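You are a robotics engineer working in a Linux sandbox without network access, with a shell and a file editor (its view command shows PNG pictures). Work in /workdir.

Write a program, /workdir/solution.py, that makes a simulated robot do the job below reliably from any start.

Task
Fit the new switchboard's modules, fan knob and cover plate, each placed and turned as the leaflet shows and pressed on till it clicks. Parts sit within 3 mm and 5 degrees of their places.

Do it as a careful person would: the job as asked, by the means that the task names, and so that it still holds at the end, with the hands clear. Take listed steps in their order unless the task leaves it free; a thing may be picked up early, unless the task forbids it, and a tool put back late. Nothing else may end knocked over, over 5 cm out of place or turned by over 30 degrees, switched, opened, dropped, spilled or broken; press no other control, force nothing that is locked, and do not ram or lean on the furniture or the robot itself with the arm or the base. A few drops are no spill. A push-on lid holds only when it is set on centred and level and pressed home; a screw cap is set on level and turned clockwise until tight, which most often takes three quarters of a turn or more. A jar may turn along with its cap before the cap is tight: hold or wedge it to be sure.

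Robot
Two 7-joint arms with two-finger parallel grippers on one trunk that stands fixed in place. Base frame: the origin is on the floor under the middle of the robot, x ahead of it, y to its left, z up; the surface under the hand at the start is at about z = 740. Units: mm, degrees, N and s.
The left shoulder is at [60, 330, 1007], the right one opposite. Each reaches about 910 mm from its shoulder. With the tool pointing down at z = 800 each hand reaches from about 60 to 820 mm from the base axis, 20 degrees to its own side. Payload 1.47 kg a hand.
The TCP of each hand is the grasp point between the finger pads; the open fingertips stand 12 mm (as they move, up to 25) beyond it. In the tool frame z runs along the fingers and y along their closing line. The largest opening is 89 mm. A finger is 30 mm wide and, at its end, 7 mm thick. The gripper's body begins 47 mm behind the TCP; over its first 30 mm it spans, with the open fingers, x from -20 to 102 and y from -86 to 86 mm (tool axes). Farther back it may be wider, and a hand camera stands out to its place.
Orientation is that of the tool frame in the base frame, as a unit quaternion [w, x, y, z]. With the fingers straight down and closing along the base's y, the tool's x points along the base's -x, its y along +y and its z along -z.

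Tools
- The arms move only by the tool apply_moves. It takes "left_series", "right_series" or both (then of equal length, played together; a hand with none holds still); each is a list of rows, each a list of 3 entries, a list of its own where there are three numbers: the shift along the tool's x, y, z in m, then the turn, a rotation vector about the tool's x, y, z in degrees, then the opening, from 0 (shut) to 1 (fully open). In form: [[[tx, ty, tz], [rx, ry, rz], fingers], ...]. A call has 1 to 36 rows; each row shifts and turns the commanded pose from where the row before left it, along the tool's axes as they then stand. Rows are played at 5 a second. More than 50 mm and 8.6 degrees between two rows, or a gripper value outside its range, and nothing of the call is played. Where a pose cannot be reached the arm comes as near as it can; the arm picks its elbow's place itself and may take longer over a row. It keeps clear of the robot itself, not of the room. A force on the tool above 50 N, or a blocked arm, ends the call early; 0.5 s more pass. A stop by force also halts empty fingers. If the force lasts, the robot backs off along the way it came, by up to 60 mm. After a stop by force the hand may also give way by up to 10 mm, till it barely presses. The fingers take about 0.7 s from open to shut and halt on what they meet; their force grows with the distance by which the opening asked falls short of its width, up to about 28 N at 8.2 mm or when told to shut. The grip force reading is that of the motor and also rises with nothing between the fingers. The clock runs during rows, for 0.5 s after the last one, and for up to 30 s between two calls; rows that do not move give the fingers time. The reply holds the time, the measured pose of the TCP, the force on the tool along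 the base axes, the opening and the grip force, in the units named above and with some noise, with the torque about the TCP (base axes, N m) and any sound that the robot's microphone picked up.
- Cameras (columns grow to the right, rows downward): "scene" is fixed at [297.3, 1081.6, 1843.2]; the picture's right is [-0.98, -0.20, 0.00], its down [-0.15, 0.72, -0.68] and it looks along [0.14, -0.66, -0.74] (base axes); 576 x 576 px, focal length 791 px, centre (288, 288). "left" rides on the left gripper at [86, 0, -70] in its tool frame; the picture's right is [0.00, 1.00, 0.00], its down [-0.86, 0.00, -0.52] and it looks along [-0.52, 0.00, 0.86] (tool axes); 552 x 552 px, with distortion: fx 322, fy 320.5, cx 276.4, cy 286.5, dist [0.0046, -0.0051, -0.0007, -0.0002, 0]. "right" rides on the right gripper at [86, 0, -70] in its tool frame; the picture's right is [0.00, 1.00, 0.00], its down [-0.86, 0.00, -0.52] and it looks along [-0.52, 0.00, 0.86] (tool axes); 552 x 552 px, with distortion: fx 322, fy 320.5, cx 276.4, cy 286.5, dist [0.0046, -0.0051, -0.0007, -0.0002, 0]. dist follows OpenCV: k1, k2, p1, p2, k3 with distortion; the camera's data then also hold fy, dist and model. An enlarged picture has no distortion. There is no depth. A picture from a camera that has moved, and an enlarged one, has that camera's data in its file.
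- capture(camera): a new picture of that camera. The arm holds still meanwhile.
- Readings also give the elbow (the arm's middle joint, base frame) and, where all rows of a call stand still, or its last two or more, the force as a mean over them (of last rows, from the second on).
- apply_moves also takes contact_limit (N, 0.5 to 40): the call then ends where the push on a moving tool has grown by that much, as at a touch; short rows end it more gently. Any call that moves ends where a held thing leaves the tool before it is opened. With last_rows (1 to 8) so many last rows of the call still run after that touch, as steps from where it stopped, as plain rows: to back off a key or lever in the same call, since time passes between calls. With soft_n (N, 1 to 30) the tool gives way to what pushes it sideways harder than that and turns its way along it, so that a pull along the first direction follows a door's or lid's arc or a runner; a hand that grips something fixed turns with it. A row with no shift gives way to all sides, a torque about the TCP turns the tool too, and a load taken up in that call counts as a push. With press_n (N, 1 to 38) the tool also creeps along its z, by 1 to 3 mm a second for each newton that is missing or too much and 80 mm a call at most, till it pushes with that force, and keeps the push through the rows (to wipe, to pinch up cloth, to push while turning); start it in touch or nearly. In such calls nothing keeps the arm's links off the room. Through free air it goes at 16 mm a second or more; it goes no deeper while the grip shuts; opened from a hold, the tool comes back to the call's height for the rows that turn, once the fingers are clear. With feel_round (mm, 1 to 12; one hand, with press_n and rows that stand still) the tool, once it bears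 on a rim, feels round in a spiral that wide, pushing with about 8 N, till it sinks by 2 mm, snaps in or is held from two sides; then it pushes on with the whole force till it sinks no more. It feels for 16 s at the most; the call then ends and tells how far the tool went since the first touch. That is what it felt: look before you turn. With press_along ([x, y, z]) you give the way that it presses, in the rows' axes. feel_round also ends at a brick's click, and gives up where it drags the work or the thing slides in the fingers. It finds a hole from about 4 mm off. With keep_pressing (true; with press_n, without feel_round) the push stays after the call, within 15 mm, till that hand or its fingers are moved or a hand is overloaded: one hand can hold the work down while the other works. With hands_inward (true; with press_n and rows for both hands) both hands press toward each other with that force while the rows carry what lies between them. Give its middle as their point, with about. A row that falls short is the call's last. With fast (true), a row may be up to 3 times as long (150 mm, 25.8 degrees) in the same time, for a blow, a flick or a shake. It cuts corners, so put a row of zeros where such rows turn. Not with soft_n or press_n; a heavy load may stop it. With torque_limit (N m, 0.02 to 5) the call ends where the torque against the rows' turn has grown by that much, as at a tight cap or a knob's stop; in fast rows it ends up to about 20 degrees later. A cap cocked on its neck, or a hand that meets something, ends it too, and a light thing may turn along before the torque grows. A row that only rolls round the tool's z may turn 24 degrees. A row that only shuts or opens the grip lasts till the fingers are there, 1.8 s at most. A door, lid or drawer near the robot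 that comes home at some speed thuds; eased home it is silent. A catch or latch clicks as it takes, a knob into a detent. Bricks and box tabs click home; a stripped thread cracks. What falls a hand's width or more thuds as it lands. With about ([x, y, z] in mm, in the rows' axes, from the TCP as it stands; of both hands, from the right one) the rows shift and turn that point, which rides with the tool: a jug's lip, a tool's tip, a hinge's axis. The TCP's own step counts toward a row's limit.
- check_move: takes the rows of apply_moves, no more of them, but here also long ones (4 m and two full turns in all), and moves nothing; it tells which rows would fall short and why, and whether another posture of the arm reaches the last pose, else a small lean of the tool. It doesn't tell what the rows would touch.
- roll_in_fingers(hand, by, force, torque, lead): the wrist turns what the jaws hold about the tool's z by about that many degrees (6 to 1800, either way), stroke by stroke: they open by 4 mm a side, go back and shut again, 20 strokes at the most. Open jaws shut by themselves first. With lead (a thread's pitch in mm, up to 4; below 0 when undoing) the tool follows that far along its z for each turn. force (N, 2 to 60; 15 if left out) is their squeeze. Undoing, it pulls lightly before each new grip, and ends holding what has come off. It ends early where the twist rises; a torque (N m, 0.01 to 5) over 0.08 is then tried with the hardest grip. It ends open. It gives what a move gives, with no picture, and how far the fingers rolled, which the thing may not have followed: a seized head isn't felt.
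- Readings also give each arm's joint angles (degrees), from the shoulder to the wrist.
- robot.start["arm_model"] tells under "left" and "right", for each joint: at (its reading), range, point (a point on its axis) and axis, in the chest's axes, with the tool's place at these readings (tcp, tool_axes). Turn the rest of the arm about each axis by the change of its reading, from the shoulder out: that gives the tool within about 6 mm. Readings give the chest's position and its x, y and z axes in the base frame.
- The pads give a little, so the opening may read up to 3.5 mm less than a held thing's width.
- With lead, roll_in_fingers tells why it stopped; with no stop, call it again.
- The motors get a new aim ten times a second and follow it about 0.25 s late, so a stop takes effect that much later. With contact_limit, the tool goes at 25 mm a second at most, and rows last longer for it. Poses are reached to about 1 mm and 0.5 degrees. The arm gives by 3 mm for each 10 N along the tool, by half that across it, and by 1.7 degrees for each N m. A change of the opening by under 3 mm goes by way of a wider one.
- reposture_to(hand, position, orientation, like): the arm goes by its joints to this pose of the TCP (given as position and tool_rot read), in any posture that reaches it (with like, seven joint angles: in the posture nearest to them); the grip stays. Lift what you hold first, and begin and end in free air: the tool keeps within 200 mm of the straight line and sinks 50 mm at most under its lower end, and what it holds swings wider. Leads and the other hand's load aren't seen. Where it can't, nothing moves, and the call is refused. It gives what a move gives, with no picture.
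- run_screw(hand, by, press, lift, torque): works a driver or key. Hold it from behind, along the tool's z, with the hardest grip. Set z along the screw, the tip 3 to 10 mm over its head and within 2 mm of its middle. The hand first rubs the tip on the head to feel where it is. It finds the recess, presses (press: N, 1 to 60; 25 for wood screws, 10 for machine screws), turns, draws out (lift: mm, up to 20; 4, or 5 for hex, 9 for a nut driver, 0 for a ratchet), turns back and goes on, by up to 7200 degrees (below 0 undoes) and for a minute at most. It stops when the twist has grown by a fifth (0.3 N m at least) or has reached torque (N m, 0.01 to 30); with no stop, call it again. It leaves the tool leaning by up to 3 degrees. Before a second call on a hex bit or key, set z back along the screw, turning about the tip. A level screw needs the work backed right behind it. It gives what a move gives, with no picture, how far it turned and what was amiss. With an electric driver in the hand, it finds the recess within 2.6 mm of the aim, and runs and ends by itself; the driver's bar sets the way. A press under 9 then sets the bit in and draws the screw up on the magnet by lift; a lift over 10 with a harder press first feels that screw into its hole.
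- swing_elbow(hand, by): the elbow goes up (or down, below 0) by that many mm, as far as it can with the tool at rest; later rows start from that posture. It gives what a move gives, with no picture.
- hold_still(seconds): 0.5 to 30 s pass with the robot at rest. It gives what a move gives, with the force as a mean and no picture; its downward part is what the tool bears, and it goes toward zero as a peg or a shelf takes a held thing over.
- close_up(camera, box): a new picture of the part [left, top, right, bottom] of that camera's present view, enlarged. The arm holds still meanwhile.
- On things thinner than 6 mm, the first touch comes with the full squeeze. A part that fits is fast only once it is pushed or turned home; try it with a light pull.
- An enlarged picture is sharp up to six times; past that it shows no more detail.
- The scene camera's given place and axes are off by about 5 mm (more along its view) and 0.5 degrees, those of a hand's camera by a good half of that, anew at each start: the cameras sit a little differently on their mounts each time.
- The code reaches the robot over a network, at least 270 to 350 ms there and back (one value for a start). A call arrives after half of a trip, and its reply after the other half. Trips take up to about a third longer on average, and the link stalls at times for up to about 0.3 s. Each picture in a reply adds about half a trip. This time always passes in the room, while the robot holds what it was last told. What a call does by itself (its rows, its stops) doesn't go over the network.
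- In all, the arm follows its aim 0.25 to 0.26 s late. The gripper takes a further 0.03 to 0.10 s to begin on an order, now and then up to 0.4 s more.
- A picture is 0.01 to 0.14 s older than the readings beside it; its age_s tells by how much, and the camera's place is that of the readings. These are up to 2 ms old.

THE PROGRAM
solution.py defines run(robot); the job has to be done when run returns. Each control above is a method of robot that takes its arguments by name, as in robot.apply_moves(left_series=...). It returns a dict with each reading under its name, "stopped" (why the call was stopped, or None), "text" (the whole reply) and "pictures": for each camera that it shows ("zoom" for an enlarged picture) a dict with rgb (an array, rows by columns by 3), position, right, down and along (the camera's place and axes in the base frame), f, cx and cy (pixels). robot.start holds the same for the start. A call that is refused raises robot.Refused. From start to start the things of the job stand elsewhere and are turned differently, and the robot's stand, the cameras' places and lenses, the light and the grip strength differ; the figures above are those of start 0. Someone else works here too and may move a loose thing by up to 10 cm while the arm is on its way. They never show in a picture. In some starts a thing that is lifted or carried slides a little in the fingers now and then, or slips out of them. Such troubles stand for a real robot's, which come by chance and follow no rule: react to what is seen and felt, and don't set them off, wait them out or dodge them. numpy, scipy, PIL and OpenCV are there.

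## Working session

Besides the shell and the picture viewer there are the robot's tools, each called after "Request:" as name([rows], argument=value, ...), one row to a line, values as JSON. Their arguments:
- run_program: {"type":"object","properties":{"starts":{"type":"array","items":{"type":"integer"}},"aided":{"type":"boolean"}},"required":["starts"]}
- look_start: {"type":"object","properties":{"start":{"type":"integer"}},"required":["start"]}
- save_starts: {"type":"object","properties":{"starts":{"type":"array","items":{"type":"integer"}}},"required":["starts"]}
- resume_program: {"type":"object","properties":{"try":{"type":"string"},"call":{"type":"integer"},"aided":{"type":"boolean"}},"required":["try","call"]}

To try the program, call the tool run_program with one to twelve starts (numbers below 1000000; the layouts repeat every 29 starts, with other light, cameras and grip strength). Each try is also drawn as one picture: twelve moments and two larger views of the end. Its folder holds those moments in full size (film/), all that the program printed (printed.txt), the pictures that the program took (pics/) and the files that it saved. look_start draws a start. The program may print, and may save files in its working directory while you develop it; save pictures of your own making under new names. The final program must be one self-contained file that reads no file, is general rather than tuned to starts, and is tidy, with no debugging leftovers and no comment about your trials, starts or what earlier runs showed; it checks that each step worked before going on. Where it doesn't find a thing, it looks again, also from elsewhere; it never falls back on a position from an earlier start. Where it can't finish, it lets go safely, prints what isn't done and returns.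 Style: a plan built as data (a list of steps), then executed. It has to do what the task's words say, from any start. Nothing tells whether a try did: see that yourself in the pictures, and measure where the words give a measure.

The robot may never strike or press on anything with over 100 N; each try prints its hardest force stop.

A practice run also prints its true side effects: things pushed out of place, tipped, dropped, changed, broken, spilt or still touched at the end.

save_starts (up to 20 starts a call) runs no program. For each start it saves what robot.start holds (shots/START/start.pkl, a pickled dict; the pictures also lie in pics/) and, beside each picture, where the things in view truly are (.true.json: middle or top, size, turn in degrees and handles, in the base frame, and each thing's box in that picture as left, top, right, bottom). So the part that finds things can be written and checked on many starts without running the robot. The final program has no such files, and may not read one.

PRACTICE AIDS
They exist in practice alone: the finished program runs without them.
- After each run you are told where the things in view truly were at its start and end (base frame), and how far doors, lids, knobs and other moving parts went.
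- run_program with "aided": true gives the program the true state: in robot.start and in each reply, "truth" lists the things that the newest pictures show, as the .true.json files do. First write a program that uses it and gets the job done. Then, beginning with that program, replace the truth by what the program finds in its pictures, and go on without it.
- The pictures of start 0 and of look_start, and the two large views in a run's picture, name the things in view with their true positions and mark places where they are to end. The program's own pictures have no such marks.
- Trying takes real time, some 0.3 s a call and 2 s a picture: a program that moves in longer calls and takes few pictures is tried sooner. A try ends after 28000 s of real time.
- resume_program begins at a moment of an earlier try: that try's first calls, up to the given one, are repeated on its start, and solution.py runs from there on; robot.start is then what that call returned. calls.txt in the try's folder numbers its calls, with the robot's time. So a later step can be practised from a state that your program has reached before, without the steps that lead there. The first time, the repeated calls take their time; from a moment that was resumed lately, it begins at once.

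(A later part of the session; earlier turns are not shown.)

```bash
cd /workdir; ls; wc -l src/*.py; cat src/a_head.py src/b_shapes.py
```

```text
base.py
build.py
dev.py
dump.py
exp.py
fit.py
hooks.py
lg
mont.py
mv.py
pics
py
runs
shots
solution.py
src
start0
stitch.py
sub.py
tmp
util.py
   82 src/a_head.py
  138 src/b_shapes.py
  267 src/c_vision.py
  184 src/d_hand.py
  121 src/e_bench.py
  171 src/f_finding.py
  146 src/g_planning.py
  392 src/h_job.py
 1501 total
"""Fits the switchboard's modules, fan knob and cover plate as the leaflet shows.

The hand cameras are calibrated on the box, and every thing is found by matching its shape to the
pictures. Each part is gripped by its face, set into the mouth of its place, let go, and only then
pressed home with the fingertips: a part that clicks while it is gripped can lever others out.
Lengths are in mm and angles in degrees; a pose is a 4 x 4 matrix in the base frame.
"""
import contextlib
import copy
import functools
import itertools
import math
from dataclasses import dataclass

import cv2
import numpy as np
from scipy.ndimage import map_coordinates
from scipy.optimize import least_squares
from scipy.spatial import ConvexHull
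from scipy.spatial.transform import Rotation


class Trouble(Exception):
    """A step did not go as planned, but can be tried again."""


class Failure(Exception):
    """The job cannot be finished."""


# ---------------------------------------------------------------- poses

def pose(position=(0, 0, 0), yaw=0.0, pitch=0.0, roll=0.0):
    matrix = np.eye(4)
    matrix[:3, :3] = Rotation.from_euler("ZYX", [yaw, pitch, roll], degrees=True).as_matrix()
    matrix[:3, 3] = position
    return matrix


def nudge(change):
    """The pose of a shift (first three numbers) and a rotation vector (last three)."""
    matrix = np.eye(4)
    matrix[:3, :3] = Rotation.from_rotvec(np.array(change[3:], float), degrees=True).as_matrix()
    matrix[:3, 3] = change[:3]
    return matrix


def inverse(matrix):
    return np.linalg.inv(matrix)


def carry(matrix, points):
    return np.asarray(points, float) @ matrix[:3, :3].T + matrix[:3, 3]


def yaw_of(matrix):
    return math.degrees(math.atan2(matrix[1, 0], matrix[0, 0]))


def wrap(angle):
    return (angle + 180) % 360 - 180


def heading_vector(angle):
    return np.array([math.cos(math.radians(angle)), math.sin(math.radians(angle)), 0.0])


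def apart(a, b):
    """Distance and angle between two poses."""
    turn = Rotation.from_matrix(a[:3, :3].T @ b[:3, :3]).magnitude()
    return float(np.linalg.norm(a[:3, 3] - b[:3, 3])), math.degrees(turn)


def halfway(a, b):
    change = inverse(a) @ b
    return a @ nudge(np.r_[change[:3, 3], Rotation.from_matrix(change[:3, :3]).as_rotvec(degrees=True)] / 2)


def span(limit, step):
    return np.arange(-round(limit / step), round(limit / step) + 1) * step


# ---------------------------------------------------------------- shapes
# A shape is a list of convex solids from the bottom up. Its y axis points to the board's TOP.

class Solid:
    def __init__(self, outline, low, high, paint, slope=0.0):
        self.paint = paint
        self.flat = high - low < 0.2
        self.corners = np.array([(x, y, z) for x, y in outline for z in (low, high + slope * y)], float)
        self.planes = np.unique(ConvexHull(self.corners).equations.round(6), axis=0)

    def moved(self, matrix):
        other = Solid.__new__(Solid)
        normals = self.planes[:, :3] @ matrix[:3, :3].T
        other.paint, other.flat, other.corners = self.paint, self.flat, carry(matrix, self.corners)
        other.planes = np.column_stack([normals, self.planes[:, 3] - normals @ matrix[:3, 3]])
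        return other

    def distance(self, points):
        """How far the nearest of the points is outside (never more than it truly is)."""
        return float((self.planes[:, :3] @ points.T + self.planes[:, 3:]).max(axis=0).min())


def block(width, length, low, high, paint=None, x=0.0, y=0.0, slope=0.0):
    outline = [(x + i * width / 2, y + j * length / 2) for i, j in ((-1, -1), (1, -1), (1, 1), (-1, 1))]
    return Solid(outline, low, high, paint, slope)


def disc(diameter, low, high, paint, x=0.0, y=0.0):
    outline = [(x, y) + heading_vector(a)[:2] * diameter / 2 for a in range(0, 360, 15)]
    return Solid(outline, low, high, paint)


def placed(shape, matrix):
    return [solid.moved(matrix) for solid in shape]


def corners_of(shape):
    return np.concatenate([solid.corners for solid in shape])


PITCH, ROW, BODY, FACE, BOX_HEIGHT, TRAY_FLOOR, TRAY_RIM = 22.5, 34.5, 20.0, 28.9, 54.0, 4.0, 11.5


@dataclass(frozen=True)
class Kind:
    shape: list          # as it is seen
    bulk: list           # as it stands in the way
    widths: tuple        # between the fingers, when they close along its x or its y
    waist: float         # the height at which they hold it
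    top: float           # the height at which they press it
    let_go: tuple        # the least and the most that it may be above its seat when they let go
    turns: tuple = (0,)  # yaws at which it looks and fits the same


def module(units, paint, details, top=FACE, turns=(0,)):
    width = units * PITCH - 0.65
    shape = [block(width - 3.5, 38.8, 0, BODY + 0.3, "dark"), block(width, 44.55, BODY + 0.3, FACE, paint)] + details
    return Kind(shape, [solid for solid in shape if not solid.flat], (width, 44.55), 25.0, top, (10, 14), turns)


def cover_frame(low, high):
    return ([block(44, 147, low, high, "gold", x=x) for x in (-90.5, 90.5)]
            + [block(225, length, low, high, "gold", y=y) for y, length in ((-65.5, 16), (0, 23), (65.5, 16))])


def dots(paint, *spots):
    return [disc(size, FACE, FACE + 0.1, paint, x, y) for x, y, size in spots]


def paddle(paint, dash):
    return [block(18.1, 39.6, FACE, 30.8, paint, slope=-0.057), block(8.9, 2.9, 32.3, 32.4, dash, y=-14.65)]


KNOB = [disc(26.2, 0, 13.5, "grey"), disc(24, 13.5, 14.9, "grey")]
KINDS = {
    "rocker": module(1, "light", paddle("light", "dark"), 31.5),
    "power": module(1, "light", paddle("red", "light"), 31.5),
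    "indicator": module(1, "light", [block(14.85, 29.8, FACE, 30.9, "orange")], 31.5, (0, 180)),
    "charger": module(1, "dark", [block(6.7, 14.7, FACE, FACE + 0.1, "light"),
                                  block(4.4, 12.45, FACE + 0.1, FACE + 0.2, "blue")], turns=(0, 180)),
    "blank": module(1, "light", [], turns=(0, 180)),
    "socket": module(2, "light", dots("dark", (0, 10.75, 7.5), (-8.5, -1, 4.7), (8.5, -1, 4.7),
                                      (-9.5, -11.55, 5.9), (9.5, -11.55, 5.9))),
    "regulator": module(2, "light", dots("red", (0, 17.9, 3.9)) + dots("dark", (12.65, -12.65, 2.3), (0, -17.9, 2.9))
                        + [disc(5.9, FACE, 38.3, "grey")]),
    "knob": Kind(KNOB + [block(2.05, 9.7, 14.9, 15, "light", y=7.35)], KNOB, (26.2, 26.2), 11.0, 15.0, (5, 8)),
    "cover": Kind(cover_frame(7.3, 7.8), cover_frame(0, 8), (None, 23.0), 7.0, 8.0, (5, 16), (0, 180)),
}
PARTS = [kind for kind in KINDS if kind != "cover"]


def leaflet_part(depth, paint):
    """The leaflet, which leans back from its lower edge, as far as this depth."""
    return Solid([(-210, 0), (210, 0), (210, depth), (-210, depth)], 0, 3, paint, slope=1.72)


LEAFLET = leaflet_part(155, "light")
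BOX_BASE = block(290, 200, -BOX_HEIGHT, -38)
BOX_ARROW = block(44, 30, -38, -37, y=86)
BOX_HOUSING = block(222.3, 144.5, -38, -0.2, "light")


@dataclass(frozen=True)
class Step:
    """A part and its place: x and y from the middle of the box's top, z of the part's underside."""
    kind: str
    place: tuple


def slot(kind, row, first, units=1):
    return Step(kind, ((first + units / 2 - 3) * PITCH, row * ROW, -BODY))


PLAN = [
    slot("rocker", 1, 0), slot("rocker", 1, 1), slot("rocker", 1, 2), slot("rocker", 1, 3),
    slot("regulator", 1, 4, 2),
    slot("socket", -1, 1, 2), slot("indicator", -1, 0),
    slot("power", -1, 3),
    slot("blank", -1, 5), slot("charger", -1, 4),
    Step("knob", (2 * PITCH, ROW, FACE - BODY)),
    Step("cover", (0.0, 0.0, 0.0)),
]


def standing_out(step):
    """What shows of a fitted part, in the box's frame."""
    shape = KINDS[step.kind].shape
    return placed(shape[1:] if step.place[2] < 0 else shape, pose(step.place))


def box_shape(done):
    """The box with the parts of these steps in it."""
    holes = [block(KINDS[step.kind].widths[0] - 1.95, 40.85, -0.1, 0, "dark", *step.place[:2])
             for step in PLAN if step.place[2] < 0 and step not in done]
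    parts = sorted((solid for step in done for solid in standing_out(step)), key=lambda s: s.corners[:, 2].min())
    return [BOX_HOUSING, block(218.2, 140.1, -0.2, -0.1, "grey")] + holes + parts
```

```bash
cd /workdir; cat src/c_vision.py src/d_hand.py
```

```text
# ---------------------------------------------------------------- pictures

CAMERA_ON_TOOL = np.array([[0, -0.8557, -0.5175, 86], [1, 0, 0, 0], [0, -0.5175, 0.8557, -70], [0, 0, 0, 1]])
# What a pixel counts for a paint, if it looks: light, dark, red, golden, or like the table or a tray.
GAINS = {
    "light": (1, -0.6, -1, -1, -1), "dark": (-0.6, 1, -1, -1, -0.8), "grey": (0.8, 0.8, -1, -1, -1),
    "red": (-0.3, -1, 1.3, -1, -0.3), "orange": (0, -0.8, -0.5, 0.3, 0.8), "blue": (0, 0.5, -1, -1, 1),
    "gold": (-0.2, -1, -1, 1, -1), "wood": (-0.8, -0.8, 0, 0, 0.8),
    "around": (-0.7, -0.3, -0.7, -0.7, 0), "nothing": (0, 0, 0, 0, 0),
}
# In which of a picture's tones a paint differs from what lies round it, and to which side.
CONTRASTS = {"light": (0, 1), "dark": (1, -1), "grey": (1, -1), "red": (0, -1), "orange": (0, -1),
             "blue": (0, -1), "gold": (2, 1)}


def ramp(values, low, high):
    return np.clip((values - low) / (high - low), 0, 1)


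def level_grid(centre, cells, cell):
    """Points on a level square, x along its columns."""
    x, y = np.meshgrid(*[np.arange(-cells, cells + 1) * cell] * 2)
    return np.dstack([x, y, 0 * x]) + centre


class Picture:
    def __init__(self, data, hand_pose, mount, tint, covered_by):
        """hand_pose is the tool's pose, mount and tint the camera's errors, covered_by the solids in its way."""
        self.data, self.hand_pose = data, hand_pose
        self.pose = hand_pose @ CAMERA_ON_TOOL @ nudge(mount)
        self.size = data["rgb"].shape[0]
        rgb = np.minimum(data["rgb"] * (tint.max() / tint), 255).astype(np.float32)
        red, green, blue = np.moveaxis(cv2.GaussianBlur(rgb, (0, 0), 0.8), 2, 0)
        least, most = rgb.min(axis=2), rgb.max(axis=2)
        warmth, golden = (red - blue) / (most + 8), (green - (red + blue) / 2) / (most + 10)
        self.tones = np.stack([least, most + 1.5 * (most - least), green * np.clip(1 + 8 * golden, 0.3, 2.5)])
        warm, cool = ramp(warmth, 0.11, 0.23), ramp(-warmth, 0.2, 0.33)
        ground = most[(warm + cool > 0.9) & (most > 40)]
        brightness = most / (np.median(ground) if ground.size > 5000 else 130)
        warm, cool = warm * ramp(brightness, 0.22, 0.42), cool * ramp(brightness, 0.22, 0.42)
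        light, neutral = ramp(brightness, 0.52, 0.87), 1 - warm - cool
        reddish, gold = warm * ramp(-golden, 0.14, 0.22), warm * ramp(golden, 0.04, 0.08)
        self.looks = np.dstack([neutral * light, neutral * (1 - light), reddish, gold]).astype(np.float32)
        self.ground = np.dstack([(warm - gold) * (brightness > 0.5), cool]).astype(np.float32)
        self.clear = np.ones(most.shape, np.uint8)
        self.blank_out(covered_by, margin=1)

    def blank_out(self, solids, margin):
        for solid in solids:
            hull = self.hull(solid.corners)[1].astype(np.int32)
            cv2.fillConvexPoly(self.clear, hull, 0)
            cv2.polylines(self.clear, [hull], True, 0, 2 * margin)

    def project(self, points):
        local = (np.asarray(points, float) - self.pose[:3, 3]) @ self.pose[:3, :3]
        depth = np.maximum(local[..., 2], 5)
        x, y = local[..., 0] / depth, local[..., 1] / depth
        if "dist" in self.data:
            k1, k2, p1, p2, k3 = self.data["dist"]
            r2 = np.minimum(x * x + y * y, 2)
            gain = 1 + k1 * r2 + k2 * r2 ** 2 + k3 * r2 ** 3
            x, y = x * gain + 2 * p1 * x * y + p2 * (r2 + 2 * x * x), y * gain + p1 * (r2 + 2 * y * y) + 2 * p2 * x * y
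        f = self.data["f"]
        return np.stack([self.data["cx"] + f * x, self.data["cy"] + self.data.get("fy", f) * y], axis=-1)

    def hull(self, corners):
        """The corners that make a convex solid's outline, and their pixels."""
        pixels = self.project(corners)
        order = cv2.convexHull(pixels.astype(np.float32), returnPoints=False)[:, 0]
        return corners[order], pixels[order]

    def shows(self, pixels, border=2):
        inside = ((pixels > border) & (pixels < self.size - border)).all(axis=-1)
        index = np.clip(pixels, 0, self.size - 1).astype(int)
        return inside & (self.clear[index[..., 1], index[..., 0]] > 0)

    def pixels_per_mm(self, point):
        return self.data["f"] / max(carry(inverse(self.pose), point)[2], 20)

    def onto_plane(self, points, z):
        """Where the camera sees these points on the level plane at z."""
        eye = self.pose[:3, 3]
        return eye + (points - eye) * ((z - eye[2]) / (points[..., 2:] - eye[2]))

    def from_above(self, layers, centre, cells, cell):
        """Layers of the picture on level_grid(centre, cells, cell), and where they are known."""
        pixels = self.project(level_grid(centre, cells, cell)).astype(np.float32)
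        layers = cv2.GaussianBlur(layers, (0, 0), max(0.4 * cell * self.pixels_per_mm(centre), 0.3))
        known = self.shows(pixels).astype(np.float32)
        return cv2.remap(layers, pixels - 0.5, None, cv2.INTER_LINEAR) * known[..., None], known

    def back_to_front(self, shape, at):
        from_top = (self.pose[:3, 3] - at[:3, 3]) @ at[:3, 2] > shape[0].corners[:, 2].max()
        return shape if from_top else shape[::-1]


# ---------------------------------------------------------------- matching shapes by their colours

def draw(picture, shape, at, centre, cells, cell, rim):
    """The gains of a shape as the picture would show it on level_grid(centre, cells, cell)."""
    paints = ["nothing", "around"] + [solid.paint for solid in picture.back_to_front(shape, at)]
    canvas = np.zeros((4 * cells + 2,) * 2, np.uint8)
    for number, solid in enumerate(picture.back_to_front(shape, at), 2):
        flat = (picture.onto_plane(carry(at, solid.corners), centre[2]) - centre)[:, :2] * 2 / cell + 2 * cells + 0.5
        cv2.fillConvexPoly(canvas, cv2.convexHull((flat * 16).astype(np.int32)), number, shift=4)
    grown = cv2.dilate(canvas, np.ones((2 * round(2 * rim / cell) + 1,) * 2, np.uint8))
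    canvas[(grown > 0) & (canvas == 0)] = 1
    gains = np.array([GAINS[paint] for paint in paints], np.float32)[canvas]
    return cv2.resize(gains, None, fx=0.5, fy=0.5, interpolation=cv2.INTER_AREA)


def match(picture, guesses, centre, within, radius, cell, rim=2.0):
    """Slides each guess (label, shape, pose) over the level plane through centre.

    Returns (score in mm2, share of the highest possible score, label, pose) for each, best first.
    """
    cells, slack = math.ceil(radius / cell), math.ceil(within / cell)
    looks, known = picture.from_above(picture.looks, centre, cells + slack, cell)
    results = []
    for label, shape, at in guesses:
        gains = draw(picture, shape, at, centre, cells, cell, rim)
        scores = cv2.matchTemplate(looks, np.ascontiguousarray(gains[..., :4] - gains[..., 4:]), cv2.TM_CCORR)
        scores += cv2.matchTemplate(known, np.ascontiguousarray(gains[..., 4]), cv2.TM_CCORR)
        _, best, _, (column, row) = cv2.minMaxLoc(scores)
        shift = pose(((column - slack) * cell, (row - slack) * cell, 0))
        results.append((best * cell ** 2, best / gains.max(axis=2).sum(), label, shift @ at))
    return sorted(results, key=lambda result: -result[0])


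# ---------------------------------------------------------------- fitting shapes to edges

@dataclass
class Outline:
    """Points on a shape's visible edges, with the way out of their solid in the picture."""
    points: np.ndarray
    normals: np.ndarray
    tones: np.ndarray
    signs: np.ndarray
    solids: np.ndarray


def within_hull(pixels, hull, margin):
    sides = np.roll(hull, -1, axis=0) - hull
    normals = np.column_stack([sides[:, 1], -sides[:, 0]]) / (np.linalg.norm(sides, axis=1)[:, None] + 1e-9)
    return (pixels @ normals.T - (hull * normals).sum(axis=1)).max(axis=1) < margin


def outline(picture, shape, at, spacing=1.5, hidden_by=()):
    order = picture.back_to_front(shape, at)
    hulls = [picture.hull(carry(at, solid.corners)) for solid in order]
    others = [picture.hull(solid.corners)[1] for solid in hidden_by]
    margin = 0.6 * picture.pixels_per_mm(at[:3, 3])
    pieces = []
    for number, (solid, (corners, hull)) in enumerate(zip(order, hulls)):
        ends = np.roll(corners, -1, axis=0)
        marks = np.r_[0, np.cumsum(np.linalg.norm(ends - corners, axis=1))]
        count = max(10, int(marks[-1] / spacing))
        along = (np.arange(count) + 0.5) * marks[-1] / count
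        side = np.searchsorted(marks, along) - 1
        points = corners[side] + (ends - corners)[side] * ((along - marks[side]) / np.diff(marks)[side])[:, None]
        way = (np.roll(hull, -1, axis=0) - hull)[side]
        normals = np.column_stack([way[:, 1], -way[:, 0]]) / (np.linalg.norm(way, axis=1)[:, None] + 1e-9)
        pixels = picture.project(points)
        keep = picture.shows(pixels, 4)
        rivals = [h for n, (s, (_, h)) in enumerate(zip(order, hulls))
                  if n > number or (n < number and s.paint == solid.paint and not solid.flat and not s.flat)]
        for rival in rivals + others:
            keep &= ~within_hull(pixels + normals * margin, rival, 0.3 * margin)
        label = np.tile([*CONTRASTS[solid.paint], shape.index(solid)], (keep.sum(), 1))
        pieces.append((points[keep], normals[keep], *label.T))
    return Outline(*[np.concatenate(column) for column in zip(*pieces)])


def find_edges(picture, edges, reach):
    """For each point of an outline: the pixel of the best edge within reach, and its contrast."""
    offsets = span(reach + 2, 0.5)
    pixels = picture.project(edges.points)
    across = edges.normals[:, ::-1] * (1, -1)
    profile = 0
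    for aside in (-1.5, 0, 1.5):
        at = (pixels + aside * across)[:, None] + edges.normals[:, None] * offsets[:, None] - 0.5
        layer = np.broadcast_to(edges.tones[:, None], at.shape[:2])
        profile = profile + map_coordinates(picture.tones, [layer, at[..., 1], at[..., 0]], order=1, mode="nearest") / 3
    inner, outer, offsets = profile[:, :-6], profile[:, 6:], offsets[3:-3]
    step = edges.signs[:, None] * (inner - outer)
    contrast = step / (inner + outer + 30)
    best = (np.minimum(contrast, 0.05 + 0.3 * contrast) * np.exp(-0.5 * (offsets / reach) ** 2)).argmax(axis=1)
    each = np.arange(len(best))
    weights = np.clip(step - 0.5 * step[each, best, None], 0, None) * (abs(offsets - offsets[best, None]) <= 2.5)
    offset = (weights * offsets).sum(axis=1) / (weights.sum(axis=1) + 1e-9)
    return pixels + edges.normals * offset[:, None], np.clip(contrast[each, best], 0, None)


@dataclass
class Fit:
    pose: np.ndarray
    support: float       # share of the outline that lies on an edge in the picture
    evidence: float      # the length that does, less the length that does not


def refine(picture, shape, at, freedom, reaches, pivot=None, spacing=1.5, hidden_by=()):
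    """Pulls a shape onto the picture's edges; freedom is how far it is likely to shift and turn about pivot."""
    pivot = at if pivot is None else pivot
    scale = picture.pixels_per_mm(at[:3, 3])
    tolerance = max(0.35 * scale, 0.8)
    stiffness = np.diag(1 / np.maximum(freedom, 1e-4) ** 2)
    total, now = np.zeros(6), at
    for reach in reaches:
        edges = outline(picture, shape, now, spacing, hidden_by)
        if len(edges.points) < 12:
            return Fit(at, 0.0, 0.0)
        found, contrast = find_edges(picture, edges, max(reach * scale, 2))
        pixels = picture.project(edges.points)
        misses = ((found - pixels) * edges.normals).sum(axis=1)
        slopes = np.column_stack([
            ((picture.project(carry(pivot @ nudge(0.1 * unit) @ inverse(pivot), edges.points)) - pixels) * edges.normals).sum(axis=1) / 0.1
            for unit in np.eye(6)])
        trust = ramp(contrast, 0.02, 0.12) * [0.1 if shape[n].paint == "grey" else 1 for n in edges.solids]
        change = np.zeros(6)
        for width in np.geomspace(max(reach * scale, tolerance), max(reach * scale / 4, tolerance / 2), 6):
            weights = trust / (1 + ((misses - slopes @ change) / width) ** 2) ** 2 / (3 * tolerance ** 2)
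            normal = slopes.T @ (slopes * weights[:, None]) + stiffness
            change = np.linalg.solve(normal, slopes.T @ (weights * misses) - stiffness @ total)
        total += change
        now = pivot @ nudge(total) @ inverse(pivot) @ at
    held = (abs(misses - slopes @ change) < 1.5 * tolerance) & (contrast > 0.04)
    return Fit(now, held.mean(), (2 * held - 1).sum() * spacing)


def contrast_across(tones, edges, pixels, distance):
    """How much the tones differ, the right way round, at this distance to either side of an outline."""
    inner, outer = [np.clip(pixels + side * distance * edges.normals, 0, tones.shape[1] - 1).astype(int) for side in (-1, 1)]
    inner, outer = [tones[edges.tones, index[..., 1], index[..., 0]] for index in (inner, outer)]
    return edges.signs * (inner - outer) / (inner + outer + 30)


def marks_seen(picture, shape, at):
    """From -1 if the marks printed on a shape are missing, to 1 if they are all there."""
    edges = outline(picture, shape, at, 1.0)
    contrast = contrast_across(picture.tones, edges, picture.project(edges.points), 0.9 * picture.pixels_per_mm(at[:3, 3]))
    votes = [2 * ramp(value, 0.02, 0.08) - 1 for value, number in zip(contrast, edges.solids) if shape[number].flat]
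    return sum(votes) / max(len(votes), 15)


def scan(picture, shape, at, ranges, grain, pivot=None, spacing=2.5, hidden_by=(), keep=1):
    """Tries all shifts and turns about pivot in ranges; returns the poses whose outlines meet the most edges."""
    pivot = at if pivot is None else pivot
    edges = outline(picture, shape, at, spacing, hidden_by)
    if len(edges.points) < 12:
        return [at]
    blur = max(0.5 * grain * picture.pixels_per_mm(at[:3, 3]), 0.7)
    tones = np.stack([cv2.GaussianBlur(tone, (0, 0), blur) for tone in picture.tones])
    local = carry(inverse(pivot), edges.points)
    shifts = np.array(list(itertools.product(*ranges[:3])), float)
    changes, scores = [], []
    for turn in itertools.product(*ranges[3:]):
        pixels = picture.project(carry(pivot, carry(nudge((0, 0, 0, *turn)), local) + shifts[:, None]))
        scores.append((np.clip(contrast_across(tones, edges, pixels, blur), -0.05, 0.15) * picture.shows(pixels)).mean(axis=1))
        changes.append(np.column_stack([shifts, np.tile(turn, (len(shifts), 1))]))
    changes, scores, best = np.concatenate(changes), np.concatenate(scores), []
    for _ in range(keep):
        change = changes[scores.argmax()]
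        best.append(pivot @ nudge(change) @ inverse(pivot) @ at)
        scores[np.linalg.norm((changes - change) * (1, 1, 1, 0.3, 0.3, 0.3), axis=1) < 3 * grain] = -1
    return best


# ---------------------------------------------------------------- a hand
# An aim is (x, y, z, heading, lean): the camera's side of the hand faces the heading, and the fingers
# lean toward it about their closing line.

FULL_OPENING, ARM_LENGTH, WRIST_BACK, WRIST_ASIDE = 88.7, 648.8, 247.0, 76.0
PALM = block(64, 124, -70, -46)
EASY_POSTURE = [0, -30, 0, 135, 0, 60, 0]


def tool_pose(aim):
    return pose(aim[:3], aim[3], -aim[4], 180)


def raised(aim, by):
    return np.array(aim, float) + (0, 0, by, 0, 0)


def fingertip(gap):
    """How far the fingertips stand beyond the TCP; they swing on links 55 mm long."""
    return math.sqrt(55 ** 2 - (35.5 - (FULL_OPENING - gap) / 2) ** 2) - 29.85


def finger_solids(gap):
    tip = fingertip(gap)
    return [block(31, thickness, tip - start - 30, tip - start, "dark", y=side * (gap + thickness) / 2)
            for side in (-1, 1) for start, thickness in ((0, 8), (22, 18), (50, 42))]


def between(start, end, step, turn):
    """The aims on the straight way from start to end, without start."""
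    change = np.asarray(end, float) - start
    count = max(1, math.ceil(np.linalg.norm(change[:3]) / step), math.ceil(np.linalg.norm(change[3:]) / turn))
    return [start + change * (n + 1) / count for n in range(count)]


class Hand:
    def __init__(self, robot, side, heard):
        """heard is the list that collects the sounds."""
        self.robot, self.side, self.heard, self.reply = robot, side, heard, robot.start
        model = robot.start["arm_model"][side]
        self.shoulder = np.add(model["point"][0], robot.start["chest position"])
        self.opening = min(self.gap, FULL_OPENING)
        self.mount, self.tint, self.camera_shifts = np.zeros(6), np.ones(3), []
        self.commanded = self.measured
        wound = -model["at"][6] * np.dot(model["axis"][6], np.array(model["tool_axes"])[2])
        self.aim = self.aim_of(self.commanded, self.bearing(self.commanded[:3, 3]) + wound)

    @property
    def gap(self):
        return self.reply[self.side + "_finger_gap"]

    @property
    def measured(self):
        w, x, y, z = self.reply[self.side + "_tool_rot"]
        matrix = pose(self.reply[self.side + "_position"])
        matrix[:3, :3] = Rotation.from_quat([x, y, z, w]).as_matrix()
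        return matrix

    @property
    def wound(self):
        """Has the upper arm rolled so far that the shoulder may meet its stops?"""
        return abs(self.reply[self.side + "_joint angles"][2]) > 70

    @staticmethod
    def aim_of(matrix, near_heading):
        heading = math.degrees(math.atan2(matrix[0, 1], -matrix[1, 1]))
        lean = math.degrees(math.atan2(matrix[2, 0], -matrix[2, 2]))
        return np.r_[matrix[:3, 3], near_heading + wrap(heading - near_heading), lean]

    def bearing(self, point):
        return math.degrees(math.atan2(point[1] - self.shoulder[1], point[0] - self.shoulder[0]))

    def twist(self, aim):
        """How far the wrist is turned from the middle of its range."""
        return wrap(aim[3] - self.bearing(carry(tool_pose(aim), (0, 0, -WRIST_BACK))))

    def unwound(self, aim):
        """The same aim, with its heading counted the way that the wrist can turn."""
        aim = np.array(aim, float)
        aim[3] = self.bearing(carry(tool_pose(aim), (0, 0, -WRIST_BACK))) + self.twist(aim)
        return aim

    def spare_reach(self, aim):
        x, y, z = carry(inverse(tool_pose(aim)), self.shoulder)
        return ARM_LENGTH - math.hypot(z + WRIST_BACK, math.hypot(x, y) - WRIST_ASIDE)

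    def comfortable(self, aim, spare):
        """Is the aim well within the arm's reach, not too close in, and away from the wrist's stop?"""
        wrist = carry(tool_pose(aim), (0, 0, -WRIST_BACK))
        return self.spare_reach(aim) > spare and wrist[0] > 230 and abs(self.twist(aim)) < 150

    def rows(self, aims):
        rows, last = [], self.commanded
        for aim in aims:
            change, last = inverse(last) @ tool_pose(aim), tool_pose(aim)
            turn = Rotation.from_matrix(change[:3, :3]).as_rotvec(degrees=True)
            rows.append([(change[:3, 3] / 1000).tolist(), turn.tolist(), float(self.opening / FULL_OPENING)])
        return rows

    def can_follow(self, waypoints):
        """Asks the robot whether the arm gets through these aims."""
        aims = []
        for waypoint in waypoints:
            aims += between(aims[-1] if aims else self.aim, waypoint, 1000, 45)
        try:
            reply = self.listen(self.robot.check_move(**{self.side + "_series": self.rows(aims[:36])}))
        except self.robot.Refused:
            return False
        return "would fall short" not in reply["text"]

    def listen(self, reply):
        self.heard += [line for line in reply["text"].splitlines() if line.startswith("heard")]
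        return reply

    def play(self, rows, **options):
        self.reply = self.listen(self.robot.apply_moves(**{self.side + "_series": rows}, **options))

    def move(self, *waypoints, step=44.0, touch=None):
        """Goes through the aims; with touch, only until it pushes with that force. True if it got there."""
        aims = []
        for waypoint in waypoints:
            aims += between(aims[-1] if aims else self.aim, waypoint, step, 6.8)
        for first in range(0, len(aims), 36):
            some = aims[first:first + 36]
            self.play(self.rows(some), **({"contact_limit": touch} if touch else {}))
            off, turned = apart(tool_pose(some[-1]), self.measured)
            if self.reply["stopped"] or off > 10 or turned > 3:
                self.take_stock()
                return False
            # Rows are relative, so their errors add up: the next move makes up for half of what is missed.
            self.aim, self.commanded = some[-1], halfway(tool_pose(some[-1]), self.measured)
        return True

    def take_stock(self):
        """The hand's aim is where it stands."""
        self.commanded = self.measured
        self.aim = self.unwound(self.aim_of(self.commanded, 0))

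    def unwind(self):
        with contextlib.suppress(self.robot.Refused):
            self.reply = self.listen(self.robot.reposture_to(
                hand=self.side, position=self.reply[self.side + "_position"],
                orientation=self.reply[self.side + "_tool_rot"], like=EASY_POSTURE))
            self.take_stock()

    def holds(self, width):
        return -4.5 < self.gap - width < 2

    def open_to(self, opening):
        self.opening = min(opening, FULL_OPENING)
        self.play([[[0, 0, 0], [0, 0, 0], float(self.opening / FULL_OPENING)]])

    def picture(self, data):
        camera = pose(data["position"])
        camera[:3, :3] = Rotation.from_matrix(np.column_stack([data["right"], data["down"], data["along"]])).as_matrix()
        hand_pose = camera @ inverse(CAMERA_ON_TOOL)
        # The camera's place is finer than the TCP's reading, but is given with an offset of its own.
        if len(self.camera_shifts) < 6:
            self.camera_shifts.append(hand_pose[:3, 3] - self.measured[:3, 3])
        hand_pose[:3, 3] -= np.mean(self.camera_shifts, axis=0)
        return Picture(data, hand_pose, self.mount, self.tint, placed(finger_solids(self.gap) + [PALM], hand_pose))

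    def look(self):
        return self.picture(self.listen(self.robot.capture(camera=self.side))["pictures"][self.side])

    def view_from(self, matrix):
        """The camera's pose, with the tool at this pose."""
        return matrix @ CAMERA_ON_TOOL @ nudge(self.mount)

    def pixel_of(self, point, matrix):
        x, y, z = carry(inverse(self.view_from(matrix)), point)
        lens, z = self.robot.start["pictures"][self.side], max(z, 5)
        return np.array([lens["cx"] + lens["f"] * x / z, lens["cy"] + lens["f"] * y / z]), lens["f"] / z

    def look_at(self, point, radius):
        """An enlarged picture of what lies within radius of a point."""
        size = self.robot.start["pictures"][self.side]["rgb"].shape[0]
        pixel, scale = self.pixel_of(point, self.measured)
        half = float(np.clip(radius * scale, size / 12, size / 2 - 1))
        u, v = np.clip(pixel, half, size - half).tolist()
        reply = self.listen(self.robot.close_up(camera=self.side, box=[u - half, v - half, u + half, v + half]))
        return self.picture(reply["pictures"]["zoom"])
```

```bash
cd /workdir; cat src/e_bench.py src/f_finding.py
```

```text
# ---------------------------------------------------------------- what stands where, and ways round it

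TABLE_HEIGHT = 740.0
MAP_CENTRE, MAP_CELLS, MAP_CELL = np.array([300.0, 0, 0]), 190, 4
HAND_BODY = [block(46, 96, -77, -43), block(80, 124, -200, -68), block(72, 64, -125, -52, x=76), block(124, 124, -320, -200)]


def skin(solid, step):
    """Points all over a block."""
    low, high = solid.corners.min(axis=0), solid.corners.max(axis=0)
    ticks = [np.linspace(a, b, math.ceil((b - a) / step) + 1) for a, b in zip(low, high)]
    grid = np.array(list(itertools.product(*ticks)))
    return grid[(np.isclose(grid, low) | np.isclose(grid, high)).any(axis=1)]


@functools.lru_cache(maxsize=None)
def hand_points(gap):
    fingers = finger_solids(gap)
    return np.concatenate([skin(solid, step) for solid, step in zip(fingers + HAND_BODY, (5, 10, 15) * 2 + (20, 20, 20, 40))])


def clearance(aim, points, obstacles):
    points = carry(tool_pose(aim), points)
    return min(solid.distance(points) for solid in obstacles)


@dataclass(eq=False)
class Thing:
    kind: str
    pose: np.ndarray

    @property
    def middle(self):
        return carry(self.pose, (0, 0, KINDS[self.kind].waist))

    @property
    def upright(self):
        return self.pose[2, 2] > 0.96


class Bench:
    """What is known of the table and the things on it."""

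    def __init__(self):
        self.table, self.box, self.leaflet = TABLE_HEIGHT, None, None
        self.things, self.trays, self.done = [], [], []
        self.wood, self.blue = np.zeros((2, 2 * MAP_CELLS + 1, 2 * MAP_CELLS + 1), np.uint8)
        self.edge = None

    def map_ground(self, picture):
        """Notes where the picture shows the bare table and the blue trays."""
        ground = picture.from_above(picture.ground, MAP_CENTRE + (0, 0, self.table), MAP_CELLS, MAP_CELL)[0]
        for layer, seen in ((self.wood, ground[..., 0]), (self.blue, ground[..., 1])):
            layer |= cv2.morphologyEx((seen > 0.7).astype(np.uint8), cv2.MORPH_OPEN, np.ones((5, 5), np.uint8))
        patches = [patch for patch in patches_of(self.wood) if cv2.contourArea(patch) > 20000]
        self.edge = cv2.convexHull(np.concatenate(patches)) if patches else None
        closed = cv2.morphologyEx(self.blue * self.top(inset=0), cv2.MORPH_CLOSE, np.ones((9, 9), np.uint8))
        self.trays = [cv2.convexHull(patch) for patch in patches_of(closed) if cv2.contourArea(patch) > 8000]

    def top(self, inset):
        """The cells of the map that lie this far within the table's edge."""
        cells = np.zeros_like(self.wood)
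        if self.edge is not None:
            cv2.fillConvexPoly(cells, np.int32((self.edge - MAP_CENTRE[:2]) / MAP_CELL + MAP_CELLS), 1)
        return cv2.erode(cells, np.ones((2 * round(inset / MAP_CELL) + 1,) * 2, np.uint8))

    def over_table(self, point):
        return self.edge is None or depth_in(self.edge, point) > 5

    def on_box(self, point):
        return self.box is not None and (abs(carry(inverse(self.box), point)[:2]) < (112, 73)).all()

    def floor(self, point):
        """The height at which a part would stand at this point."""
        if self.on_box(point):
            return self.box[2, 3]
        return self.table + TRAY_FLOOR * any(depth_in(tray, point) > 0 for tray in self.trays)

    def standing(self, without=None):
        solids = [] if self.leaflet is None else [LEAFLET.moved(self.leaflet @ pose((0, -12, 0)))]
        if self.box is not None:
            solids += placed([BOX_ARROW] + box_shape(self.done), self.box)
        for thing in self.things:
            if thing is not without:
                solids += placed(KINDS[thing.kind].bulk, thing.pose)
        return [solid for solid in solids if not solid.flat]

    def obstacles(self, without=None):
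        solids = [block(4000, 4000, 0, self.table)] + self.standing(without)
        if self.box is not None:
            solids.append(BOX_BASE.moved(self.box))
        for middle, (width, length), yaw in map(cv2.minAreaRect, self.trays):
            rims = [block(7, length, 0, TRAY_RIM, x=side * (width / 2 - 3)) for side in (-1, 1)]
            rims += [block(width, 7, 0, TRAY_RIM, y=side * (length / 2 - 3)) for side in (-1, 1)]
            solids += placed([block(width, length, 0, TRAY_FLOOR)] + rims, pose((*middle, self.table), yaw))
        return solids

    def free_spots(self, without):
        """Level places with room round them, on the table and in the trays."""
        level = [solid for solid in self.obstacles(without) if solid.corners[:, 2].max() > self.table + TRAY_FLOOR + 1]
        seen = cv2.erode((self.wood | self.blue) * self.top(inset=20), np.ones((9, 9), np.uint8))
        points = level_grid(MAP_CENTRE + (0, 0, self.table + 8), MAP_CELLS, MAP_CELL)[::7, ::7][seen[::7, ::7] > 0]
        return [np.r_[point[:2], self.floor(point)] for point in points
                if min(solid.distance(point[None]) for solid in level + self.shadows(without)) > 42]

    def shadows(self, without):
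        """The room under things that overhang the table."""
        solids = [solid for thing in self.things if thing is not without for solid in placed(KINDS[thing.kind].bulk, thing.pose)]
        return [Solid(solid.corners[:, :2], 0, solid.corners[:, 2].max(), None) for solid in solids]


def depth_in(outline, point):
    return cv2.pointPolygonTest(outline, (float(point[0]), float(point[1])), True)


def patches_of(layer):
    """The outlines of a map's patches, in mm."""
    outlines = cv2.findContours(layer, cv2.RETR_EXTERNAL, cv2.CHAIN_APPROX_SIMPLE)[0]
    return [np.float32((outline[:, 0] - MAP_CELLS) * MAP_CELL + MAP_CENTRE[:2]) for outline in outlines]


# ---------------------------------------------------------------- finding things in pictures

PLATE_COLOUR = np.array([0.93, 0.99, 1.02])


def spot_box(picture, done, near, within, yaws):
    """Roughly where the box is, or None."""
    guesses = [(None, box_shape(done), pose(near, yaw)) for yaw in yaws]
    _, share, _, at = match(picture, guesses, near, within, radius=185, cell=4, rim=20)[0]
    return at if share > 0.3 else None


def fit_box(picture, done, at, slack, turns=(0,), depth=1.5, hidden_by=()):
    """The box's exact pose, from a guess that may be off by slack."""
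    shape, fits = box_shape(done), []
    for turn in turns:
        guess = at @ pose(yaw=turn)
        if slack > 1.5:
            ranges = [span(slack, 2), span(slack, 2), span(depth - 1.5, 6), [0], [0], span(0.6 * slack, 1.5)]
            guess = scan(picture, shape, guess, ranges, 2, spacing=4, hidden_by=hidden_by)[0]
        freedom = (4, 4, depth, 0.25 * depth, 0.25 * depth, 2)
        fits.append(refine(picture, shape, guess, freedom, (2.5, 1.5, 0.8), spacing=2.5, hidden_by=hidden_by))
    return max(fits, key=lambda fit: fit.support)


def levelled(matrix):
    return pose(matrix[:3, 3], yaw_of(matrix))


def calibrate(hand, views):
    """Finds the camera's errors from pictures of the box, each with the pose at which it shows it."""
    def misses(values):
        found = [values[:3] / 3, values[3:6] / 0.4]
        for picture, seen in views:
            camera = picture.hand_pose @ CAMERA_ON_TOOL @ nudge(values[:6])
            error = inverse(pose(values[6:9], values[9])) @ camera @ inverse(picture.pose) @ seen
            found += [error[:3, 3] / 0.4, Rotation.from_matrix(error[:3, :3]).as_rotvec(degrees=True) / 0.2]
        return np.concatenate(found)

    seen = views[0][1]
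    values = least_squares(misses, np.r_[hand.mount, seen[:3, 3], yaw_of(seen)], loss="soft_l1", f_scale=2).x
    colours = []
    for picture, seen in views:
        pixels = picture.project(carry(seen, [(x, y, 0) for x in span(60, 5) for y in (-5, 0, 5)]))
        columns, rows = pixels[picture.shows(pixels)].astype(int).T
        colours += list(picture.data["rgb"][rows, columns])
    hand.mount, hand.tint = values[:6], np.median(colours, axis=0) / PLATE_COLOUR
    return pose(values[6:9], values[9])


def find_leaflet(picture, table):
    """The middle of the leaflet's lower edge, or None."""
    shape = [block(490, 70, 0, 0.1, "wood"), leaflet_part(155, "nothing"), leaflet_part(30, "light")]
    at = pose((850, 50, table), -90)
    for within, turn, step in ((260, 50, 5), (40, 6, 2)):
        guesses = [(None, shape, at @ pose(yaw=yaw)) for yaw in span(turn, step)]
        _, share, _, at = match(picture, guesses, at[:3, 3], within, radius=270, cell=5, rim=0)[0]
    fit = refine(picture, [LEAFLET], at, (15, 8, 0.1, 0.1, 0.1, 3), (14, 8, 4, 2), spacing=6)
    return fit.pose if share > 0.25 and fit.support > 0.6 else None


def resting_poses(kind, tipped):
    """The ways in which a part can lie on the level, with its middle over the origin."""
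    tilts = [(86, 0), (-86, 0), (0, 83), (0, -83), (180, 0)] if tipped else [(0, 0)]
    for pitch, roll in tilts:
        turned = pose(pitch=pitch, roll=roll)
        corners = carry(turned, corners_of(KINDS[kind].shape))
        middle = (corners.min(axis=0) + corners.max(axis=0)) / 2
        yield pose((-middle[0], -middle[1], -corners[:, 2].min())) @ turned


def along_pointer(picture, at):
    """The knob's pose, turned to where its white pointer is seen."""
    grid = level_grid((0, 0, KINDS["knob"].top), 70, 0.2)
    tone = cv2.remap(picture.tones[0], np.float32(picture.project(carry(at, grid)) - 0.5), None, cv2.INTER_LINEAR)
    light = cv2.morphologyEx(tone, cv2.MORPH_TOPHAT, np.ones((19, 19), np.uint8)) * (np.hypot(grid[..., 0], grid[..., 1]) < 11.2)
    count, labels = cv2.connectedComponents(np.uint8(light > 0.5 * np.percentile(light, 99)))
    points = grid[labels == max(range(1, count), key=lambda label: light[labels == label].sum(), default=0)][:, :2]
    line = np.linalg.svd(points - points.mean(axis=0), full_matrices=False)[2][0]
    x, y = line * np.sign(line @ points.mean(axis=0))
    return at @ pose(yaw=math.degrees(math.atan2(-x, y)))


def fit_part(picture, kind, at, freedom, reaches, pivot, hidden_by=()):
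    """Like refine, but the knob is round, and is turned by its pointer alone."""
    shape = KINDS[kind].shape
    if kind == "knob":
        at = along_pointer(picture, refine(picture, KNOB, at, freedom, reaches[:2], pivot).pose)
    fit = refine(picture, shape, at, freedom, reaches, pivot, 1.2, hidden_by)
    if kind == "knob":
        fit.pose = along_pointer(picture, fit.pose)
    return fit


def judge(picture, kind, at, hidden_by):
    """Fits a guess to the edges. Returns its worth, its share of the best match of colours, and the fit."""
    pivot = pose(carry(at, (0, 0, KINDS[kind].waist)))
    tilt = 0.05 if at[2, 2] > 0.9999 else 5.0
    fit = fit_part(picture, kind, at, (3, 3, 1.5, tilt, tilt, 6), (3, 2, 1.2, 0.7), pivot, hidden_by)
    area, share = match(picture, [(kind, KINDS[kind].shape, fit.pose)], pivot[:3, 3], 0, radius=44, cell=0.8)[0][:2]
    return fit.evidence + area / 8 + 80 * marks_seen(picture, KINDS[kind].shape, fit.pose), share, fit


def identify(picture, kinds, spot, within, hidden_by=()):
    """The part that stands or lies near a spot on the table, or None."""
    judged = []
    for tipped in (False, True):
        guesses = [(kind, KINDS[kind].shape, pose(spot, yaw) @ rest)
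                   for kind in kinds for rest in resting_poses(kind, tipped) for yaw in range(0, 360, 15)]
        chosen = []
        for _, _, kind, at in match(picture, guesses, spot + (0, 0, 22), within, radius=44, cell=1.5):
            if len(chosen) < 14 and not any(kind == rival and apart(at, other)[1] < 40 for rival, other in chosen):
                chosen.append((kind, at))
        judged += [(*judge(picture, kind, at, hidden_by), kind) for kind, at in chosen]
        worth, share, fit, kind = max(judged, key=lambda entry: entry[0])
        if fit.support > 0.75 and (share > 0.5 or worth > 350):
            break
    return Thing(kind, fit.pose) if fit.support > 0.6 and (share > 0.25 or worth > 250) else None


def spot_cover(picture, near, within):
    """Roughly where the cover is, or None."""
    guesses = [(None, KINDS["cover"].shape, pose(near, yaw)) for yaw in range(0, 180, 5)]
    _, share, _, at = match(picture, guesses, near + (0, 0, 8), within, radius=150, cell=4, rim=12)[0]
    return at if share > 0.25 else None


def fit_cover(picture, at):
    shape = KINDS["cover"].shape
    at = scan(picture, shape, at, [span(8, 2), span(8, 2), [-10, -5, 0, 5], [0], [0], span(4.5, 1.5)], 2, spacing=4)[0]
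    fit = refine(picture, shape, at, (4, 4, 5, 3, 3, 2), (4, 3, 2, 1.2, 0.8), spacing=3)
    return Thing("cover", fit.pose) if fit.support > 0.6 else None


def still_there(picture, thing):
    """False if the picture shows the thing's place without it."""
    if not picture.shows(picture.project(corners_of(placed(KINDS[thing.kind].bulk, thing.pose))), 5).all():
        return True
    radius, cell = (150, 4) if thing.kind == "cover" else (44, 1.5)
    return match(picture, [(None, KINDS[thing.kind].shape, thing.pose)], thing.middle, 4, radius, cell)[0][1] > 0.15


def odd_spot(picture, bench, passed_over):
    """A place on the table where the picture shows something small that is not known yet, or None."""
    unknown = copy.copy(picture)
    unknown.clear = picture.clear.copy()
    unknown.blank_out(bench.standing(), margin=3)
    centre = MAP_CENTRE + (0, 0, bench.table)
    grid = level_grid(centre, MAP_CELLS, MAP_CELL)
    stuff = unknown.from_above(picture.looks, centre, MAP_CELLS, MAP_CELL)[0][..., :3].sum(axis=2) * bench.top(inset=8)
    peaks = cv2.GaussianBlur(stuff, (0, 0), 9 / MAP_CELL) - cv2.GaussianBlur(stuff, (0, 0), 45 / MAP_CELL)
    for spot in passed_over:
        peaks[np.linalg.norm(grid - picture.onto_plane(spot + (0, 0, 20), bench.table), axis=2) < 32] = 0
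    if peaks.max() < 0.2:
        return None
    peak = grid[np.unravel_index(peaks.argmax(), peaks.shape)]
    weights = stuff * (np.linalg.norm(grid - peak, axis=2) < 30)
    spot = picture.onto_plane((grid * weights[..., None]).sum(axis=(0, 1)) / weights.sum(), bench.table + 20)
    return np.r_[spot[:2], bench.floor(spot)]


def fit_in_hand(picture, kind, expected):
    """The pose in the tool's frame of what the fingers hold, which may have slid. None if it has swung."""
    shape, at = KINDS[kind].shape, picture.hand_pose @ expected
    pivot = picture.hand_pose @ pose(carry(expected, (0, 0, KINDS[kind].waist)))
    guesses = [at] + scan(picture, shape, at, [span(7, 1), [0], span(6, 1) + 3, [0], [0], [0]], 1, pivot, keep=3)
    fits = [fit_part(picture, kind, guess, (2, 0.7, 2, 0.3, 0.1, 1), (1.5, 1, 0.6), pivot) for guess in guesses]
    best = max(fits, key=lambda fit: fit.evidence)
    best = fits[0] if fits[0].evidence > 0.92 * best.evidence else best
    return inverse(picture.hand_pose) @ best.pose if best.support > 0.6 else None
```

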